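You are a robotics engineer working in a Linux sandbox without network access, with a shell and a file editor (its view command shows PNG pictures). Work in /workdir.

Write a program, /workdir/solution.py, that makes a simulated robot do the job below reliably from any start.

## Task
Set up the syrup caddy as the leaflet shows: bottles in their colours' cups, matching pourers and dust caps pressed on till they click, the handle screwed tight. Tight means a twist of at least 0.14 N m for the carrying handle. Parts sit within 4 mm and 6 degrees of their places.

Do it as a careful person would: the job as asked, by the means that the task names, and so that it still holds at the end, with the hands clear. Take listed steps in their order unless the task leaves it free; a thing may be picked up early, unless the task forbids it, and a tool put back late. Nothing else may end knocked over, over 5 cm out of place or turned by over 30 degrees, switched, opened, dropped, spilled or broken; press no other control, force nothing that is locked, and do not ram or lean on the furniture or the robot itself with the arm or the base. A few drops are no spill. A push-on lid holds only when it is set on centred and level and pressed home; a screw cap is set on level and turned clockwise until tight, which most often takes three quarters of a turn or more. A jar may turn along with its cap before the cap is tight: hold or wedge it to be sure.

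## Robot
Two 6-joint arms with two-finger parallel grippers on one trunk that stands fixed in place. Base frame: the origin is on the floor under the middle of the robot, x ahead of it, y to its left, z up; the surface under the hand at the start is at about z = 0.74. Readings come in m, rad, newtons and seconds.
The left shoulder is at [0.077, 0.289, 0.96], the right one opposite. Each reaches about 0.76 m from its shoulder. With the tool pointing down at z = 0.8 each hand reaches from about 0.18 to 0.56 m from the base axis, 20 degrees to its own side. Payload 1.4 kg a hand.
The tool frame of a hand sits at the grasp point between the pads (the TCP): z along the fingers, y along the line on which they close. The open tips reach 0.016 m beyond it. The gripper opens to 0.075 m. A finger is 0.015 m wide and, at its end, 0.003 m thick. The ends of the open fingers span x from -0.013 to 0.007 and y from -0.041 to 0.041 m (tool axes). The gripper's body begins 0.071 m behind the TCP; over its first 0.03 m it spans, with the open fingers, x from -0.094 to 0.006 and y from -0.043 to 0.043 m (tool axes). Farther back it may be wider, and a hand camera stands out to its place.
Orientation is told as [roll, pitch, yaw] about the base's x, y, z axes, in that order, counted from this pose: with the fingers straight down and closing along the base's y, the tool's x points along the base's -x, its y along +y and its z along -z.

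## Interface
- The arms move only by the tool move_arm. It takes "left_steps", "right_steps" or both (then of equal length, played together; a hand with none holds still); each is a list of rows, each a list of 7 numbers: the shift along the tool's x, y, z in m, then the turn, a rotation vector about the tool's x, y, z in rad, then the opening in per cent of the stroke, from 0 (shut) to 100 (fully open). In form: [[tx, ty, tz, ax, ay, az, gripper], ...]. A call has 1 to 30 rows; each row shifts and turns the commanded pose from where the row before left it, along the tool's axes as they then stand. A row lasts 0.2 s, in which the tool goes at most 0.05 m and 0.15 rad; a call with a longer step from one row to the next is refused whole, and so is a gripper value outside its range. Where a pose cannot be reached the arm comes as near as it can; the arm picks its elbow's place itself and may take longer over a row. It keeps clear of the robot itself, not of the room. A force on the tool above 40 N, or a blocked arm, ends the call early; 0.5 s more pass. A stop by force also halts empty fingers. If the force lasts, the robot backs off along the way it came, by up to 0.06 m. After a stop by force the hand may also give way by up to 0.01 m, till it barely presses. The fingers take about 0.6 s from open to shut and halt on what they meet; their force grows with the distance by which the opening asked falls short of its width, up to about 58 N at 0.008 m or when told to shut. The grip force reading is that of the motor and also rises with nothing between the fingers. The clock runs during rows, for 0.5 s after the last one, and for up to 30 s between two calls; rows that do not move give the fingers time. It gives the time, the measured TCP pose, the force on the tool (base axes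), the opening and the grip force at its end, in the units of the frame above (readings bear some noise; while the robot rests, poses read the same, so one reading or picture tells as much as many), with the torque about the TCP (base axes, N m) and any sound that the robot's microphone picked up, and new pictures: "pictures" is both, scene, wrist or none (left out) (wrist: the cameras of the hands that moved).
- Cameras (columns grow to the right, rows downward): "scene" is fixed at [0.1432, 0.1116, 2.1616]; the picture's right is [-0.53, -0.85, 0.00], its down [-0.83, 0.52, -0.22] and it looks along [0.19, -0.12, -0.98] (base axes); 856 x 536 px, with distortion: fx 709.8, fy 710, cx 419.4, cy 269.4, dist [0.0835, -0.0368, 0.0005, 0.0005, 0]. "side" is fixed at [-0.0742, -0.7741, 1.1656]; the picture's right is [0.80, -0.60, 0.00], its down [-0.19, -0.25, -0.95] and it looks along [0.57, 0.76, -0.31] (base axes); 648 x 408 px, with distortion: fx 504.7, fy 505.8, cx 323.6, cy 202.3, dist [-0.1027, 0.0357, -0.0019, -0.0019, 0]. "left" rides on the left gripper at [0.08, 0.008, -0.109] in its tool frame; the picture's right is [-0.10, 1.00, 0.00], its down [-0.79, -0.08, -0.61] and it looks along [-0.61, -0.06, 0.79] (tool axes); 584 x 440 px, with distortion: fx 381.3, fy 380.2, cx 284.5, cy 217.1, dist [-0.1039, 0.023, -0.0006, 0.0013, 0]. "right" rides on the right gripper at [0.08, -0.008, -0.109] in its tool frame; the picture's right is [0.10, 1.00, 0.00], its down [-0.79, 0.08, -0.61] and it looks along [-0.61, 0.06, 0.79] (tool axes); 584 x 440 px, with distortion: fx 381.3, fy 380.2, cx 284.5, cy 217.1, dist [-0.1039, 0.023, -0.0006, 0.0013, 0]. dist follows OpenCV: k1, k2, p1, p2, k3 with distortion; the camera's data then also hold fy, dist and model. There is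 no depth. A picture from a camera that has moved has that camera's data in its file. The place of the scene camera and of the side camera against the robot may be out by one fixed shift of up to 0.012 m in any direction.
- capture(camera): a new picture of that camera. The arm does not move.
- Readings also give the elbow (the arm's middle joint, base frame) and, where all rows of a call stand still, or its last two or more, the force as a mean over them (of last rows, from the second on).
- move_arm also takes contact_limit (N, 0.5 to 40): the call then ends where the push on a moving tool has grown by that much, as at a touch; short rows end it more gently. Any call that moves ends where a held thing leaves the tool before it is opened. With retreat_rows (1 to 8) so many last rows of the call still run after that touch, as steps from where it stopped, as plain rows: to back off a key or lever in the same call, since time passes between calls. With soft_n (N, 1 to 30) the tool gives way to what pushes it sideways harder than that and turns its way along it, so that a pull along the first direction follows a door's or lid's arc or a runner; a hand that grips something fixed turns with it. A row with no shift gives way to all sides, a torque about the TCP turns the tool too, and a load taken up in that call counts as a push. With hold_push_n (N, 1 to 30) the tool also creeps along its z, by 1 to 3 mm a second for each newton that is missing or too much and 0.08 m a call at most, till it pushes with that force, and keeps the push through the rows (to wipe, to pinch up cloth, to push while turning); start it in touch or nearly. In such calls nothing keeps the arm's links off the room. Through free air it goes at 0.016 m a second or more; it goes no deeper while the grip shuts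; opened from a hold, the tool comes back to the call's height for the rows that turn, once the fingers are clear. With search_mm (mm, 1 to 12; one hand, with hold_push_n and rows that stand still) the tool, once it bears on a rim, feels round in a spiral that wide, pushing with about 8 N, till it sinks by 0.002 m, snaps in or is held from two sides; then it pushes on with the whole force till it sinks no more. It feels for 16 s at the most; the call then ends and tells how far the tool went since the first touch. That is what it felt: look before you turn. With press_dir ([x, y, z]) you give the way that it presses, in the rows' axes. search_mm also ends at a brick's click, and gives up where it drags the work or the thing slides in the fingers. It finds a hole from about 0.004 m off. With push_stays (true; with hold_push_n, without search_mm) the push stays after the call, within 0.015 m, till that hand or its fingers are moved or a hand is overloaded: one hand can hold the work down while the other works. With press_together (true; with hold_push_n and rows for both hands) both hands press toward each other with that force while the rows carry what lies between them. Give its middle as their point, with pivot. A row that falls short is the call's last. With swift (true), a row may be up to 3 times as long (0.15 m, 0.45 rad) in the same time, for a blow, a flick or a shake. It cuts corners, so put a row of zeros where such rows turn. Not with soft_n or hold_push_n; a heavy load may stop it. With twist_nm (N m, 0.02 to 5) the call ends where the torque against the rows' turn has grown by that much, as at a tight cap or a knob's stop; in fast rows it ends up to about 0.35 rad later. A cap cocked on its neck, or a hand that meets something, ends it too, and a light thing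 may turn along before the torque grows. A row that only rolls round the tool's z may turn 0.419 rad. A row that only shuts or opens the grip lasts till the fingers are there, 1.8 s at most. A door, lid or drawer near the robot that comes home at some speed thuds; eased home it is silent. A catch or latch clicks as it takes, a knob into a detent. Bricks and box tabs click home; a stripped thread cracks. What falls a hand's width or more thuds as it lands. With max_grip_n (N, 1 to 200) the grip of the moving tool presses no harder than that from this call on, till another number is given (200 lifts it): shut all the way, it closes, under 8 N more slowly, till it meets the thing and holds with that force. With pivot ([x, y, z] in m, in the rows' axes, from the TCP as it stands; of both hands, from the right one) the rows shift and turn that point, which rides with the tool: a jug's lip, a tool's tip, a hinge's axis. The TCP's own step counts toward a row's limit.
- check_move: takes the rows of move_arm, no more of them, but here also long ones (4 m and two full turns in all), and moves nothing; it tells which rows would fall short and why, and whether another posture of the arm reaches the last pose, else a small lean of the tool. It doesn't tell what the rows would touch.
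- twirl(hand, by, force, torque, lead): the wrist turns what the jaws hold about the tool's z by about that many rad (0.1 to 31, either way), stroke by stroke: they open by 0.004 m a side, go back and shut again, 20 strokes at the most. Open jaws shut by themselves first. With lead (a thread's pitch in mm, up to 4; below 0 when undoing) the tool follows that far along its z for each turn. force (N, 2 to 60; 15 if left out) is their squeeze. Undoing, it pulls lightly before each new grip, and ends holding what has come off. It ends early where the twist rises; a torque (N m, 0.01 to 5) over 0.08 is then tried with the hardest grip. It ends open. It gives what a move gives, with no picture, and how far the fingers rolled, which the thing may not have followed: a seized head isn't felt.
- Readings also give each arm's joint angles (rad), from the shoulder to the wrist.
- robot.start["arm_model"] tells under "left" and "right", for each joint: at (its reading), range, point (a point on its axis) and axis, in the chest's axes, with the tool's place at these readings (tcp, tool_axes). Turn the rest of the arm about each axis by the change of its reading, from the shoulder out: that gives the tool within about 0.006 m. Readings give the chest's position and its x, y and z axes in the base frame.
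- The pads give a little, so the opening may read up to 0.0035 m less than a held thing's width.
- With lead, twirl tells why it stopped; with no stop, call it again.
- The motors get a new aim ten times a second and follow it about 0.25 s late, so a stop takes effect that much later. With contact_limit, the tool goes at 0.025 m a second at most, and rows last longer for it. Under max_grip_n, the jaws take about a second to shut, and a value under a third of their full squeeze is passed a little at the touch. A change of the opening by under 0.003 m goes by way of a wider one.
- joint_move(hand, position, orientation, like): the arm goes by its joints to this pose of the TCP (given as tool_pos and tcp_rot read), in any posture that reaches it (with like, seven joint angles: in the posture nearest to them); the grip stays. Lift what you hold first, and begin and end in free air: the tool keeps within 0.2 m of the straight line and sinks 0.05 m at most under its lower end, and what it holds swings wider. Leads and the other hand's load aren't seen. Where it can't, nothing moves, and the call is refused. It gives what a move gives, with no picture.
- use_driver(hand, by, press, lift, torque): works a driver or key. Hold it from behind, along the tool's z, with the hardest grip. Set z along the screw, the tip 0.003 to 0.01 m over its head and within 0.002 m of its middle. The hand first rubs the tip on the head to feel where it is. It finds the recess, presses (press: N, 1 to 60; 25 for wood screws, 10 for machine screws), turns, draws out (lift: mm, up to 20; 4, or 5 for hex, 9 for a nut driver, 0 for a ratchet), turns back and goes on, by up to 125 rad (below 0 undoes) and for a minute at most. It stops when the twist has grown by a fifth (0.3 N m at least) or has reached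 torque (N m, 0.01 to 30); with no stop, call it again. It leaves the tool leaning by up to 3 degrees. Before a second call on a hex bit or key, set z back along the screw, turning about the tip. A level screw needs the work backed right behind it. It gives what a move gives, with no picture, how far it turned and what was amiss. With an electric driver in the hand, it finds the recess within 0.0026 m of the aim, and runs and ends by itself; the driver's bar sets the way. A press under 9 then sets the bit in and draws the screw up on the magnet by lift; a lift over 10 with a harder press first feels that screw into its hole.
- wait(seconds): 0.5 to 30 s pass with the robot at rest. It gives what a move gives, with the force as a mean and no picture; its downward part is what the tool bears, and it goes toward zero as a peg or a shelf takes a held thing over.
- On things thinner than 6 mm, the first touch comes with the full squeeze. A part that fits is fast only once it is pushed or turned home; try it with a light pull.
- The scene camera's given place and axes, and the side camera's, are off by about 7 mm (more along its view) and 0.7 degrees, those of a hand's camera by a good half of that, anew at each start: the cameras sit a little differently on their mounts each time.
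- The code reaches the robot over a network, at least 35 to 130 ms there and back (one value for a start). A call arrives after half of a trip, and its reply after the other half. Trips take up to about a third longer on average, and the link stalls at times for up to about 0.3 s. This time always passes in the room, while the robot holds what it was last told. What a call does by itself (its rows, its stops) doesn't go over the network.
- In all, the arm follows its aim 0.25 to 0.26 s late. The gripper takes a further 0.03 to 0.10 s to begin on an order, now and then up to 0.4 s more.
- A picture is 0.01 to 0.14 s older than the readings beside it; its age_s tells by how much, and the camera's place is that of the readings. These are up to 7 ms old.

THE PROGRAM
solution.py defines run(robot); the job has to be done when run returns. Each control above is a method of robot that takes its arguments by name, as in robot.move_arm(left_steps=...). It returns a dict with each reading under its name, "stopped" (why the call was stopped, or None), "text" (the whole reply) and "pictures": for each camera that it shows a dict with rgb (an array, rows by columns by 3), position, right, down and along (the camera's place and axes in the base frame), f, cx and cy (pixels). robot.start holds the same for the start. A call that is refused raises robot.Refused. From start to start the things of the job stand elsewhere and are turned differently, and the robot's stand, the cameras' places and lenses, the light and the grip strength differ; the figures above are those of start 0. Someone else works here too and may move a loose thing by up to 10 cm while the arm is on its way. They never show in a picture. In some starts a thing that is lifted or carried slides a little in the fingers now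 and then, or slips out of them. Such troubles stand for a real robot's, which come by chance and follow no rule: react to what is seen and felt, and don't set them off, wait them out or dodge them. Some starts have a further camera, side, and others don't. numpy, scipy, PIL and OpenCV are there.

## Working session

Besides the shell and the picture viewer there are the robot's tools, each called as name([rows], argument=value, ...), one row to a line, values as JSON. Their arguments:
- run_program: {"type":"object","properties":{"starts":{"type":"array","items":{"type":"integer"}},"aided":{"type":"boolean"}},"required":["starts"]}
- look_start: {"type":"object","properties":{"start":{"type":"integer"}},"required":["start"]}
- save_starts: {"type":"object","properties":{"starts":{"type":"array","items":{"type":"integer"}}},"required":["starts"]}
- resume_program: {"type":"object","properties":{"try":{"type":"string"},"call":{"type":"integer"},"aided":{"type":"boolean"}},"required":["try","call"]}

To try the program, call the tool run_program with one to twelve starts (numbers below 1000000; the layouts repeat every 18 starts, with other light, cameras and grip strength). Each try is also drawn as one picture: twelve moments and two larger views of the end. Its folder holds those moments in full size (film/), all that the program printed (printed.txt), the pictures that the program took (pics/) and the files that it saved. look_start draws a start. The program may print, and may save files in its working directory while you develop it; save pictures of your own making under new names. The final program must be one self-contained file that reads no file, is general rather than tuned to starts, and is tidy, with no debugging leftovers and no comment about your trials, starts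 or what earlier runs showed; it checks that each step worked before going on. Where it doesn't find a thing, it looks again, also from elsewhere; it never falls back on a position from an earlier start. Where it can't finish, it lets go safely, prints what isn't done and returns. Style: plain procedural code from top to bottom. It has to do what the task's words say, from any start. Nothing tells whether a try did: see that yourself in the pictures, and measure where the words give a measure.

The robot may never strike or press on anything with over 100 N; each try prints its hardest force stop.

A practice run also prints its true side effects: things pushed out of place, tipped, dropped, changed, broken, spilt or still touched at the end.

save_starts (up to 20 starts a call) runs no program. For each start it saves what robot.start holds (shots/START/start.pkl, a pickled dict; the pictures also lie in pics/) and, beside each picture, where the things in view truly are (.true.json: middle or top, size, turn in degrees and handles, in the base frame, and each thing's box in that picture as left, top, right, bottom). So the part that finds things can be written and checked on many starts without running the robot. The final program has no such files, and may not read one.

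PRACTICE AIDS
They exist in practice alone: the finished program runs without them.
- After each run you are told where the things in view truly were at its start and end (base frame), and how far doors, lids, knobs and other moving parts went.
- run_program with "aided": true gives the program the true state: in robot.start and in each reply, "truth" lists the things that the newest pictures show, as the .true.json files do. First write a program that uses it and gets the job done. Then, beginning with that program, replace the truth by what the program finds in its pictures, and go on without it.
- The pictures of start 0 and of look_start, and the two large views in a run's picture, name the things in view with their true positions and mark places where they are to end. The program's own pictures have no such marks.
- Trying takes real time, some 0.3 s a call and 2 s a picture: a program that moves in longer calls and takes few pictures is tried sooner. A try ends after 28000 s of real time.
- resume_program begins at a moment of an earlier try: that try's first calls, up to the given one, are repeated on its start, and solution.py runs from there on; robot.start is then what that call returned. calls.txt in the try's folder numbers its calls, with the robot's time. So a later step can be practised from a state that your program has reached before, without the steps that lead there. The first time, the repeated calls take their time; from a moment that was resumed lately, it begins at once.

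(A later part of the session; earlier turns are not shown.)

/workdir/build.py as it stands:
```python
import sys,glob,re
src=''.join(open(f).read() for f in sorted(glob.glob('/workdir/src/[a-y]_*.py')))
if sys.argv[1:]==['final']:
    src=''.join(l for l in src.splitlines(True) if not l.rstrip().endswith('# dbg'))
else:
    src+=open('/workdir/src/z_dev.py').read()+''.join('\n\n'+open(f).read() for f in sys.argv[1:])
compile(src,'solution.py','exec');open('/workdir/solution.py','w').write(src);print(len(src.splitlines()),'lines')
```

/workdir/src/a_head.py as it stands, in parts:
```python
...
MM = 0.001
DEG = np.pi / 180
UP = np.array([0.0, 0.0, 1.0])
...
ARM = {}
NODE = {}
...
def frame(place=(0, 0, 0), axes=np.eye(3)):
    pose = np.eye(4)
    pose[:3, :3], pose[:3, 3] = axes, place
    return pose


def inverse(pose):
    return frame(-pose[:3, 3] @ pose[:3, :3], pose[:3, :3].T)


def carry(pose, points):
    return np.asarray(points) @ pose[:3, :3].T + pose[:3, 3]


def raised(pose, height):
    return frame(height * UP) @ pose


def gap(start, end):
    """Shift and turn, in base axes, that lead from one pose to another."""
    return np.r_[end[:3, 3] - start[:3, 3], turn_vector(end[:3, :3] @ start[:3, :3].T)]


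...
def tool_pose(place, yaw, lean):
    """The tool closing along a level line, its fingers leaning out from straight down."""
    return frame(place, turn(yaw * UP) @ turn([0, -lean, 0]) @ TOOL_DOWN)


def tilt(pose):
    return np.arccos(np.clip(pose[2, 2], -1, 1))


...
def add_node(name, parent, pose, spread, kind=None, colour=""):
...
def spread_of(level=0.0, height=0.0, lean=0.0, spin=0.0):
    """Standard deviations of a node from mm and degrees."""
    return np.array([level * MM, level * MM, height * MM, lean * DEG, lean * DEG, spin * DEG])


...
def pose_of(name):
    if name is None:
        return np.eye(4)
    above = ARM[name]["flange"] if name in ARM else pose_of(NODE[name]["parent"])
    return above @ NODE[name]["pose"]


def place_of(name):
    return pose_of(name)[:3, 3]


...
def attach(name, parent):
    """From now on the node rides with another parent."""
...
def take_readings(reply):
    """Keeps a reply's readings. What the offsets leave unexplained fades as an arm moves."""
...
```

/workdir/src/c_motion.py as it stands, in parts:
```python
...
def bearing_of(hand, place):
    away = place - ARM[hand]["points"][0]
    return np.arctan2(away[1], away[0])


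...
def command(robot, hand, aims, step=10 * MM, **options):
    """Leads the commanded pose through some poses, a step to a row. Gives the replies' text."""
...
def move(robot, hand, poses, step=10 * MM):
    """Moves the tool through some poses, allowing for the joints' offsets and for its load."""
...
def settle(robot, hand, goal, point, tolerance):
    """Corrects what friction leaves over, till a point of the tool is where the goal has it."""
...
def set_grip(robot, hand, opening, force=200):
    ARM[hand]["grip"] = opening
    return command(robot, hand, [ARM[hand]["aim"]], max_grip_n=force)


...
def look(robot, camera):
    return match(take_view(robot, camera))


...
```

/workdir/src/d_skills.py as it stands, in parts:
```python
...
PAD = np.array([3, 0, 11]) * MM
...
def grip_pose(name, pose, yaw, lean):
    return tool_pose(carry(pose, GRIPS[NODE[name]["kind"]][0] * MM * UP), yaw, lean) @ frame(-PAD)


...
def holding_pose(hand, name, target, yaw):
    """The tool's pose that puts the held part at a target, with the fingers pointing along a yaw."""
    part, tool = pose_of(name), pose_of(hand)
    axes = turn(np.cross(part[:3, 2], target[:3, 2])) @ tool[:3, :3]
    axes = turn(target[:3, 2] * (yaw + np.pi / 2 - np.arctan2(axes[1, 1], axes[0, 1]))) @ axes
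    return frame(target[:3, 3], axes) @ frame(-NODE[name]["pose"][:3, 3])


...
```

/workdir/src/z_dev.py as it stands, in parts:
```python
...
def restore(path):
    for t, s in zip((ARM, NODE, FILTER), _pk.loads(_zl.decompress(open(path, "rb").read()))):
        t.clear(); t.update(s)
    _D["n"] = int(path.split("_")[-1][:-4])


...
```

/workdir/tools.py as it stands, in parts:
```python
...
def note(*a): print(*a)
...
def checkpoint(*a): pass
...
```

View /workdir/v/a.png

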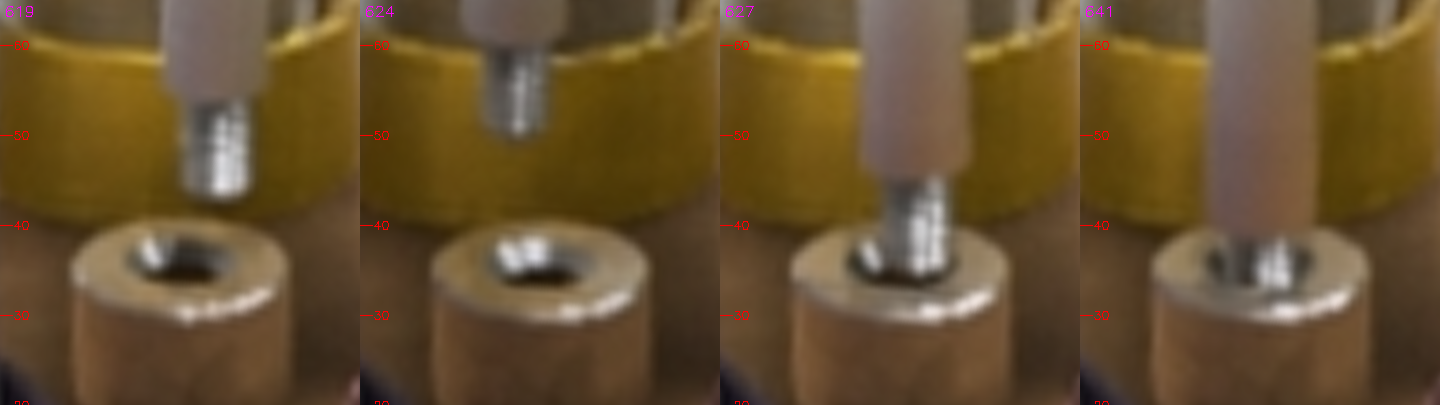

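```bash
cd /workdir && cat > exp6.py <<'E'
def experiment(robot):
    restore("/workdir/runs/009_start0/cp_641.bin"); take_readings(robot.start)
    H = "handle"; hand = "right"; arm = ARM[hand]
    c = place_of("caddy")
    move(robot, "left", [tool_pose([.3, .22, .9], -60 * DEG, 25 * DEG)], 30 * MM)
    seat = lambda: pose_of("caddy") @ frame(24.1 * MM * UP)
    b = bearing_of(hand, c); now = b + 62 * DEG; total = 0; lean = 35 * DEG
    for stroke in range(20):
        while now > b - 44 * DEG:
            now -= 16 * DEG; total += 16
            p = carry(pose_of(hand), PAD)
            goal = tool_pose(np.r_[c[:2], p[2] - .3 * MM], now, lean) @ frame(-PAD)
            if stroke == 0: goal = holding_pose(hand, H, raised(seat(), carry(inverse(seat()), place_of(H))[2] - .3 * MM), now)
            move(robot, hand, [goal], 30 * MM)
            note("turn", total, (carry(inverse(seat()), carry(pose_of(H), .19 * UP)) * 1e3 - [0, 0, 190]).round(1), "tilt %.1f" % (tilt(pose_of(H)) / DEG), arm["force"], arm["torque"], "lag %.0f" % (gap(arm["read"], arm["aim"])[5] * 1e3), arm["opening"])
            if arm["torque"][2] > 0.4: break
        tight = arm["torque"][2] > 0.4
        if tight: checkpoint("tight held"); break
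        command(robot, hand, [arm["read"]])
        attach(H, "caddy"); set_grip(robot, hand, 50 * MM)
        add_node(H, "caddy", frame(NODE[H]["pose"][2, 3] * UP), spread_of(.1, 1.5, 1))
        now = b + 48 * DEG; lean = 25 * DEG
        move(robot, hand, [grip_pose(H, pose_of(H), a, lean) for a in (b - 40 * DEG, b, now)], 35 * MM)
        look(robot, "right")
        note("STROKE", stroke, (carry(inverse(seat()), place_of(H)) * 1e3).round(1), round(tilt(pose_of(H)) / DEG, 1))
        settle(robot, hand, grip_pose(H, pose_of(H), now, lean), PAD, 1 * MM)
        set_grip(robot, hand, 0); attach(H, hand)
E
python3 build.py exp6.py
```

```text
1228 lines
```

resume_program(try="009_start0", call=641)

```text
start 0: the program ran to its end; ended at 1019 s after 188 calls; force stops 0; side effects: syrup handle is still touched; picture: runs/010_start0/film.png
truly, at the start (base frame, m): syrup caddy base middle [0.588, 0.07, 0.762], turned -91.0 degrees; red syrup bottle middle [0.475, 0.231, 0.801], turned -84.0 degrees; green syrup bottle middle [0.622, 0.26, 0.801], turned -94.0 degrees; yellow syrup bottle middle [0.468, 0.339, 0.801], turned -102.0 degrees; blue syrup bottle middle [0.552, 0.223, 0.801], turned -91.0 degrees; purple syrup bottle middle [0.664, 0.351, 0.801], turned -118.0 degrees; red pourer middle [0.538, -0.252, 0.785], turned -78.0 degrees; red dust cap middle [0.511, -0.364, 0.782], turned -78.0 degrees; green pourer middle [0.56, -0.354, 0.785], turned -78.0 degrees; green dust cap middle [0.479, -0.211, 0.782], turned -78.0 degrees; yellow pourer middle [0.517, -0.15, 0.785], turned -78.0 degrees; yellow dust cap middle [0.5, -0.313, 0.782], turned -78.0 degrees; blue pourer middle [0.527, -0.201, 0.785], turned -78.0 degrees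; blue dust cap middle [0.468, -0.16, 0.782], turned -78.0 degrees; purple pourer middle [0.549, -0.303, 0.785], turned -78.0 degrees; purple dust cap middle [0.489, -0.262, 0.782], turned -78.0 degrees
truly, at the end (base frame, m): syrup caddy base middle [0.41, 0.009, 0.762], turned -86.0 degrees; red syrup bottle middle [0.342, 0.006, 0.823], turned -120.0 degrees; green syrup bottle middle [0.394, -0.057, 0.823], turned -107.0 degrees; yellow syrup bottle middle [0.468, -0.026, 0.823], turned -146.0 degrees; blue syrup bottle middle [0.462, 0.054, 0.823], turned -112.0 degrees; purple syrup bottle middle [0.385, 0.073, 0.823], turned -176.0 degrees; red pourer middle [0.342, 0.006, 0.899], turned -35.0 degrees; red dust cap middle [0.342, 0.006, 0.928], turned -24.0 degrees; green pourer middle [0.394, -0.056, 0.899], turned -25.0 degrees; green dust cap middle [0.394, -0.056, 0.928], turned -54.0 degrees; yellow pourer middle [0.468, -0.026, 0.899], turned -65.0 degrees; yellow dust cap middle [0.468, -0.026, 0.928], turned -43.0 degrees; blue pourer middle [0.462, 0.054, 0.899], turned -49.0 degrees; blue dust cap middle [0.462, 0.054, 0.928], turned -56.0 degrees; purple pourer middle [0.385, 0.073, 0.899], turned -34.0 degrees; purple dust cap middle [0.385, 0.073, 0.928], turned -35.0 degrees
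```

```bash
cd /workdir && f=runs/010_start0/notes.txt; grep -v settled $f | head -18 | cut -c1-130; grep 'STROKE\|!!' $f | cut -c1-200; tail -12 $f | cut -c1-130
```

```text
643 turn 16 [0.1 2.5 5.1] tilt 1.2 [ 3.  -0.6  4.4] [-0.21  0.47  0.04] lag 20 0.0326
644 turn 32 [1.1 2.3 5.1] tilt 0.9 [ 2.5 -1.9  3.4] [0.2  0.25 0.02] lag 12 0.0326
645 turn 48 [1.  1.6 5.1] tilt 0.9 [ 1.3 -0.9  2.9] [-0.06  0.17  0.03] lag 3 0.0326
646 turn 64 [0.9 0.8 4.9] tilt 1.1 [ 0.2 -1.  -0.3] [-0.12  0.24 -0.02] lag 4 0.0326
647 turn 80 [0.7 0.4 4.9] tilt 1.0 [-0.5 -1.6 -1.7] [-0.07  0.19  0.07] lag -1 0.0326
648 turn 96 [0.6 0.  5. ] tilt 1.1 [ 0.6 -0.9 -1.4] [-0.13  0.17 -0.04] lag -11 0.0326
649 turn 112 [ 0.2 -0.7  5.2] tilt 1.3 [ 1.1 -0.1 -1.2] [-0.57  0.13  0.  ] lag -23 0.0326
653    look right 0.4s bBot5 pBot5 rBot3 Cad8 bCap9 gCap9 rCap9 yCap9 bCup7 pCup6 Han6 bPou8 pPou8 rPou8
653 STROKE 0 [0.  0.  5.7] 0.4
656 turn 128 [1.5 3.  6. ] tilt 0.3 [3.8 1.8 2.3] [-0.03  0.46 -0.03] lag 10 0.0333
657 turn 144 [2.  1.9 5.8] tilt 0.8 [3.1 0.2 1.6] [-0.15  0.19  0.  ] lag 1 0.0333
658 turn 160 [2.1 1.1 5.7] tilt 1.0 [2.1 0.9 2.1] [-0.22  0.13  0.02] lag 1 0.0333
659 turn 176 [2.  0.1 5.6] tilt 1.0 [-0.6 -0.6  0. ] [-0.09 -0.02  0.02] lag -4 0.0333
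660 turn 192 [ 2.  -1.4  5.7] tilt 0.7 [-1.1 -0.6  0.3] [-0.16 -0.23  0.01] lag -8 0.0333
661 turn 208 [ 1.1 -2.1  5.7] tilt 1.0 [ 0.9  0.9 -0.3] [-0.68  0.13  0.06] lag -17 0.0328
665    look right 0.3s bBot6 pBot6 rBot4 Cad9 bCap9 gCap9 rCap9 yCap9 bCup7 pCup7 Han8 bPou8 pPou7 rPou8
665 STROKE 1 [0.  0.  5.5] 0.4
669 turn 224 [1.3 2.2 6. ] tilt 1.1 [ 2.4 -0.5  0.6] [0.11 0.21 0.07] lag 6 0.0327
653 STROKE 0 [0.  0.  5.7] 0.4
665 STROKE 1 [0.  0.  5.5] 0.4
678 STROKE 2 [0.  0.  4.6] 0.5
690 STROKE 3 [0. 0. 5.] 0.3
703 STROKE 4 [0.  0.  5.5] 0.0
715 STROKE 5 [0.  0.  5.7] 0.2
728 STROKE 6 [0.  0.  4.5] 0.1
740 STROKE 7 [0.  0.  3.6] 0.3
752 STROKE 8 [0.  0.  3.3] 0.3
764 STROKE 9 [0. 0. 2.] 0.6
776 STROKE 10 [0.  0.  3.1] 0.2
788 STROKE 11 [ 0.  -0.   3.2] 0.1
800 STROKE 12 [-0.   0.   2.7] 0.1
813 STROKE 13 [0. 0. 1.] 0.5
825 STROKE 14 [0.  0.  1.2] 0.4
816 turn 1376 [ 1.2 -0.3  1.1] tilt 0.4 [2.6 2.3 1.2] [-0.14  0.22  0.06] lag 7 0.0325
817 turn 1392 [ 1.5 -1.2  1.1] tilt 0.0 [0.8 1.3 2.7] [-0.16 -0.09  0.04] lag -0 0.0325
818 turn 1408 [ 1.7 -2.2  0.9] tilt 0.0 [-1.1 -0.2  1.9] [-0.08 -0.3   0.02] lag -9 0.0325
819 turn 1424 [ 1.1 -3.4  1. ] tilt 0.0 [-2.5  1.3  0.2] [-0.58 -0.24  0.1 ] lag -13 0.0325
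820 turn 1440 [ 0.9 -3.7  1.1] tilt 0.0 [-1.9 -0.3 -0.5] [-0.3  -0.27  0.12] lag -12 0.0325
821 turn 1456 [ 0.3 -3.9  1.2] tilt 0.1 [-2.4 -0.1  1.1] [-0.48 -0.11  0.21] lag -28 0.0325
825    look right 0.3s bBot5 pBot6 rBot3 Cad9 bCap9 gCap9 pCap9 rCap9 yCap9 bCup7 pCup8 Han6 bPou8 pPou8 rPou8 yPou9
825 STROKE 14 [0.  0.  1.2] 0.4
827 settled 2 [-0.4 -0.2 -0.  -5.   1.7 -1. ]
829 turn 1472 [ 1.3 -0.1  1.6] tilt 2.0 [4.4 0.2 1.4] [-0.02  0.53  1.  ] lag -70 0.0325
829 CHECKPOINT tight held
829 END real 228 s cpu 8 s
```

```bash
cd /workdir && ls && wc -l src/*.py exp*.py && cat build.py && cat src/a_head.py
```

```text
__pycache__
build.py
cal1.py
cal2.py
cal3.pkl
cal3.py
cal4.py
cal5.py
cal6.py
cal7.py
cal8.py
dev.py
exp1.py
exp2.py
exp3.py
exp4.py
exp5.py
exp6.py
kin.py
lag.py
mont.py
ov.py
pics
runs
shots
solution.py
src
start0
t1.py
t2.py
t3.py
t4.py
t5.py
t6.py
t7.py
t8.py
t_survey.py
tab.py
tools.py
v
vis.py
  313 src/a_head.py
  448 src/b_vision.py
  168 src/c_motion.py
  180 src/d_skills.py
   90 src/z_dev.py
   19 exp1.py
   29 exp2.py
   27 exp3.py
   23 exp4.py
   30 exp5.py
   27 exp6.py
 1354 total
import sys,glob,re
src=''.join(open(f).read() for f in sorted(glob.glob('/workdir/src/[a-y]_*.py')))
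if sys.argv[1:]==['final']:
    src=''.join(l for l in src.splitlines(True) if not l.rstrip().endswith('# dbg'))
else:
    src+=open('/workdir/src/z_dev.py').read()+''.join('\n\n'+open(f).read() for f in sys.argv[1:])
compile(src,'solution.py','exec');open('/workdir/solution.py','w').write(src);print(len(src.splitlines()),'lines')
"""Sets up the syrup caddy in the leaflet's order: bottles, pourers, dust caps, handle.

Every part of the kit is round, so it is described by its profile. One Kalman filter holds the
poses of all parts together with the errors of the arms and the cameras, and each picture refines
it by matching the parts' outlines. Lengths are in m and angles in rad unless told otherwise.
"""
import cv2
import numpy as np
from scipy.ndimage import gaussian_filter1d
from scipy.optimize import linear_sum_assignment
from scipy.spatial.transform import Rotation

MM = 0.001
DEG = np.pi / 180
UP = np.array([0.0, 0.0, 1.0])
TOOL_DOWN = np.diag([-1.0, 1.0, -1.0])
HANDS = {"left": 1, "right": -1}
TABLE = 0.74
COLOURS = ["red", "green", "yellow", "blue", "purple"]

# Paints that are told by colour: lowest and highest hue (degrees) and least saturation.
PAINTS = {"red": (-20, 15, 0.4), "green": (75, 165, 0.25), "yellow": (36.5, 68, 0.55),
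          "blue": (195, 244, 0.3), "purple": (252, 318, 0.22),
          "red syrup": (-22, 17, 0.24), "green syrup": (70, 170, 0.13), "yellow syrup": (35, 68, 0.3),
          "blue syrup": (195, 244, 0.2), "purple syrup": (252, 325, 0.13),
          "wood": (17, 38, 0.3), "knob": (-10, 34, 0.18)}

# Profiles in mm: radius, height and the paint up to the next point. "own" is the part's colour,
# "plain" shows by its contrast alone, and "glass" only hides what is behind it.
SHAPES = {
    "caddy": [[(106, 0, None), (106, 18, None), (104.7, 20.9, "wood"), (102, 22, "wood"), (0, 22, None)],
              [(11.7, 22, None), (11.7, 35.6, "plain"), (5.9, 35.6, None), (4, 33.6, None)]],
    "cup": [[(27.1, 0, "own"), (27.2, 21.2, "own"), (26.9, 21.6, "own"), (24.4, 21.6, "own"),
             (23.2, 19.6, "own"), (23.2, 0, None)]],
    "bottle": [[(19, 3.6, "own syrup"), (19.7, 83.1, "own syrup"), (0, 83.1, None)],
               [(22.3, 29.1, "own"), (22.3, 32.8, "plain"), (22.3, 59.1, "own"), (22.3, 65.2, None)],
               [(0, 0, "glass"), (22, 0, "glass"), (22, 88, "glass"), (11.2, 108, "glass"),
                (12, 122, "glass"), (9, 122, None)]],
    "pourer": [[(0, 0, "plain"), (5.7, 0, "plain"), (6.1, 3.5, "plain"), (7.9, 6.5, None), (7.9, 19.8, None),
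                (12.5, 19.8, "own"), (12.6, 30.4, "own"), (12.2, 31.2, "own"), (8.9, 31.4, "plain"),
                (4.7, 33, "plain"), (2.85, 69.5, "plain"), (0, 70, None)]],
    "cap": [[(0, 0, "own"), (7.9, 0, "own"), (7.7, 22.4, "own"), (5, 24.7, "own"), (0, 25, None)]],
    "handle": [[(0, 0, None), (3.9, 0, None), (3.9, 11.5, None), (5.9, 11.5, None), (5.9, 179, None),
                (9.9, 179, "knob"), (16.5, 182.5, "knob"), (16.5, 206.5, "knob"), (8, 211.5, "knob"), (0, 212, None)]],
    "sleeve": [[(9.4, 25, "plain"), (9.4, 79, "plain"), (7.5, 79, None)]],
    "rack": [],
}
# The room that each part takes up, as cylinders in mm: radius, foot and top.
SOLIDS = {"caddy": [(106, 0, 22), (12, 22, 36)], "cup": [(27.3, 0, 22)],
          "bottle": [(22.3, 0, 95), (18, 95, 105), (12.5, 105, 122)],
          "pourer": [(9, 0, 20), (12.6, 20, 32), (4.7, 32, 70)], "cap": [(8, 0, 25)],
          "handle": [(6, 0, 178), (17, 178, 212)], "sleeve": [(9.4, 25, 79)], "rack": []}
WEIGHTS = {"bottle": 2.2, "handle": 2.2}
CUP_CIRCLE = 68 * MM
CADDY_RADIUS = 106 * MM
RACK_SIZE = np.array([325, 96, 30]) * MM
RACK_PITCH = 52 * MM
RACK_ROWS = {"pourer": 25 * MM, "cap": -25 * MM}
RACK_HEIGHTS = {"pourer": 10 * MM, "cap": 30 * MM, "handle": 5 * MM, "sleeve": 5 * MM}

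# A finger's sections in mm, tool axes: z, least x and thickness. Its back lies at x = 7.
FINGER = [(16, 2, 3), (0, -9, 6.5), (-20, -27, 11.5), (-40, -52, 19), (-62, -92, 26)]
FINGERTIP = np.array([4.5, 1.5, 16.3]) * MM
STROKE = 0.075
JOINT_STIFFNESS = np.array([200, 200, 200, 17, 10, 10])

ARM = {}
NODE = {}
FILTER = {}


class Trouble(Exception):
    """A step did not work."""


# ---------------------------------------------------------------- geometry

def unit(v):
    return v / np.maximum(np.linalg.norm(v, axis=-1, keepdims=True), 1e-12)


def turn(vector):
    return cv2.Rodrigues(np.array(vector, float))[0]


def turn_vector(matrix):
    return Rotation.from_matrix(matrix).as_rotvec()


def squared(axes):
    """The rotation nearest to three rounded axes."""
    return Rotation.from_matrix(np.transpose(axes)).as_matrix()


def heading(angle):
    return np.array([np.cos(angle), np.sin(angle), 0.0])


def frame(place=(0, 0, 0), axes=np.eye(3)):
    pose = np.eye(4)
    pose[:3, :3], pose[:3, 3] = axes, place
    return pose


def inverse(pose):
    return frame(-pose[:3, 3] @ pose[:3, :3], pose[:3, :3].T)


def carry(pose, points):
    return np.asarray(points) @ pose[:3, :3].T + pose[:3, 3]


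def raised(pose, height):
    return frame(height * UP) @ pose


def gap(start, end):
    """Shift and turn, in base axes, that lead from one pose to another."""
    return np.r_[end[:3, 3] - start[:3, 3], turn_vector(end[:3, :3] @ start[:3, :3].T)]


def nudged(pose, step):
    return frame(pose[:3, 3] + step[:3], turn(step[3:]) @ pose[:3, :3])


def adjoint(pose):
    """Maps a small motion in a pose's own axes to one about the base's origin."""
    axes = pose[:3, :3]
    return np.block([[axes, np.cross(pose[:3, 3], axes.T).T], [np.zeros((3, 3)), axes]])


def tool_pose(place, yaw, lean):
    """The tool closing along a level line, its fingers leaning out from straight down."""
    return frame(place, turn(yaw * UP) @ turn([0, -lean, 0]) @ TOOL_DOWN)


def tilt(pose):
    return np.arccos(np.clip(pose[2, 2], -1, 1))


# ---------------------------------------------------------------- the arms' kinematics

def forward(hand, joints):
    """The tool's pose, and how it moves with each joint."""
    arm = ARM[hand]
    axes, shift, points, lines = np.eye(3), np.zeros(3), [], []
    for point, line, angle in zip(arm["points"], arm["lines"], joints - arm["at"]):
        points.append(axes @ point + shift)
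        lines.append(axes @ line)
        axes = axes @ turn(line * angle)
        shift = points[-1] - axes @ point
    pose = frame(shift, axes) @ arm["tool"]
    return pose, np.hstack([np.cross(lines, pose[:3, 3] - points), lines]).T


def solve_joints(hand, goal):
    """The joints' readings at a true pose, or None unless it lies well within the arm's reach."""
    joints, weight = ARM[hand]["joints"], np.array([1, 1, 1, 0.3, 0.3, 0.3])
    for _ in range(12):
        pose, moves = forward(hand, joints + ARM[hand]["offsets"])
        miss, moves = gap(pose, goal) * weight, moves * weight[:, None]
        if np.linalg.norm(miss) < 0.05 * MM:
            return joints
        step = np.linalg.solve(moves.T @ moves + 1e-5 * np.eye(6), moves.T @ miss)
        joints = np.clip(joints + step / max(1, abs(step).max() / 0.5), *ARM[hand]["limits"])
    return None


# ---------------------------------------------------------------- the filter
# A node is a pose relative to its parent, with six error terms: shift and turn in its own axes.

def add_node(name, parent, pose, spread, kind=None, colour=""):
    if name not in NODE:
        size = len(FILTER["cov"])
        FILTER["cov"] = np.pad(FILTER["cov"], (0, 6))
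        NODE[name] = {"slot": slice(size, size + 6), "kind": kind, "colour": colour}
    NODE[name].update(parent=parent, pose=pose)
    slot = NODE[name]["slot"]
    FILTER["cov"][slot, :] = FILTER["cov"][:, slot] = 0
    loosen(name, spread)


def spread_of(level=0.0, height=0.0, lean=0.0, spin=0.0):
    """Standard deviations of a node from mm and degrees."""
    return np.array([level * MM, level * MM, height * MM, lean * DEG, lean * DEG, spin * DEG])


def loosen(name, spread, about=None):
    """Makes a node less certain, in its own axes or in those of another pose."""
    ways = np.diag(spread) if about is None else adjoint(inverse(pose_of(name)) @ about) * spread
    slot = NODE[name]["slot"]
    FILTER["cov"][slot, slot] += ways @ ways.T


def pose_of(name):
    if name is None:
        return np.eye(4)
    above = ARM[name]["flange"] if name in ARM else pose_of(NODE[name]["parent"])
    return above @ NODE[name]["pose"]


def place_of(name):
    return pose_of(name)[:3, 3]


def lineage(name):
    return [] if name is None else [name] + lineage(NODE[name]["parent"])


def things():
    return [name for name in NODE if NODE[name]["kind"]]


def motion_of(name):
    """How a node moves in the base frame with each of the filter's error terms."""
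    moves = np.zeros((6, len(FILTER["cov"])))
    for link in lineage(name):
        moves[:, NODE[link]["slot"]] = adjoint(pose_of(link))
        if link in ARM:
            moves[:, NODE[link + " joints"]["slot"]] = ARM[link]["moves"]
    return moves


def place_flange(hand):
    """Where the hand is by its readings and the joints' estimated offsets."""
    arm = ARM[hand]
    pose, moves = forward(hand, arm["joints"] + arm["offsets"])
    arm["flange"] = pose @ inverse(forward(hand, arm["joints"])[0]) @ arm["read"]
    arm["moves"] = adjoint(frame(pose[:3, 3])) @ moves


def correct(step):
    for node in NODE.values():
        part = step[node["slot"]]
        node["pose"] = node["pose"] @ frame(part[:3], turn(part[3:]))
    for hand, arm in ARM.items():
        arm["offsets"] = arm["offsets"] + step[NODE[hand + " joints"]["slot"]]
        place_flange(hand)


def attach(name, parent):
    """From now on the node rides with another parent."""
    pose, node = pose_of(name), NODE[name]
    change = np.eye(len(FILTER["cov"]))
    change[node["slot"]] = adjoint(inverse(pose)) @ (motion_of(name) - motion_of(parent))
    FILTER["cov"] = change @ FILTER["cov"] @ change.T
    node.update(parent=parent, pose=inverse(pose_of(parent)) @ pose)


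def weigh_in(information, pull, done):
    """One pass of the iterated update. Gives the whole correction and the covariance after it."""
    cov = FILTER["cov"]
    cov = np.linalg.solve(np.eye(len(cov)) + cov @ information, cov)
    total = cov @ (pull + information @ done)
    correct(total - done)
    return total, (cov + cov.T) / 2


def tell(rates, misses, spread):
    """Tells the filter how far some linear functions of its error terms are off."""
    rates = np.array(rates) / spread
    FILTER["cov"] = weigh_in(rates.T @ rates, rates.T @ misses / spread, np.zeros(rates.shape[1]))[1]


def take_readings(reply):
    """Keeps a reply's readings. What the offsets leave unexplained fades as an arm moves."""
    for hand, arm in ARM.items():
        joints = np.array(reply[hand + "_joint angles"])[arm["used"]]
        way = np.linalg.norm(joints - arm["joints"])
        axes = Rotation.from_euler("xyz", reply[hand + "_tcp_rot"]).as_matrix() @ TOOL_DOWN
        arm.update(joints=joints, read=frame(reply[hand + "_tool_pos"], axes),
                   opening=reply[hand + "_opening"], torque=np.array(reply[hand + "_torque"]),
                   force=np.array(reply.get(hand + "_mean force", reply[hand + "_ft_force"])))
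        place_flange(hand)
        if way > 0.004:
            node, kept = NODE[hand], np.exp(-0.01 - way / 1.5)
            node["pose"] = nudged(np.eye(4), kept * gap(np.eye(4), node["pose"]))
            FILTER["cov"][node["slot"], :] *= kept
            FILTER["cov"][:, node["slot"]] *= kept
            loosen(hand, spread_of(1, 1, 0.25, 0.25) * np.sqrt(1 - kept ** 2))


def begin(start):
    """Sets up the arms' models and the filter."""
    for table in (ARM, NODE, FILTER):
        table.clear()
    FILTER["cov"] = np.zeros((0, 0))
    chest = frame(start["chest position"], squared(start["chest axes"]))
    for hand in HANDS:
        model = start["arm_model"][hand]
        low, high = np.array(model["range"]).T
        used = high > low
        low, high = low[used] + 0.08, high[used] - 0.08
        low[2] = max(low[2], 0.55)
        ARM[hand] = {"used": used, "limits": (low, high), "at": np.array(model["at"])[used],
                     "points": carry(chest, model["point"])[used],
                     "lines": unit(np.array(model["axis"])[used] @ chest[:3, :3].T),
                     "tool": chest @ frame(model["tcp"], squared(model["tool_axes"])),
                     "joints": np.array(start[hand + "_joint angles"])[used],
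                     "offsets": np.zeros(6), "grip": STROKE}
    take_readings(start)
    add_node("scene camera", None, camera_pose(start["pictures"]["scene"]), spread_of(11, 15, 0.7, 0.7))
    for hand, arm in ARM.items():
        arm["aim"] = arm["read"]
        mount = inverse(arm["read"]) @ camera_pose(start["pictures"][hand])
        add_node(hand + " joints", None, np.eye(4), np.full(6, 0.04))
        add_node(hand, None, np.eye(4), spread_of(1, 1, 0.25, 0.25))
        add_node(hand + " camera", hand, mount, spread_of(3, 6, 0.4, 0.4))
        # The joints' offsets turn the tool by degrees but shift it by millimetres only.
        shifts, slot = forward(hand, arm["joints"])[1][:3] / (8 * MM), NODE[hand + " joints"]["slot"]
        FILTER["cov"][slot, slot] = np.linalg.inv(np.eye(6) / 0.04 ** 2 + shifts.T @ shifts)
```

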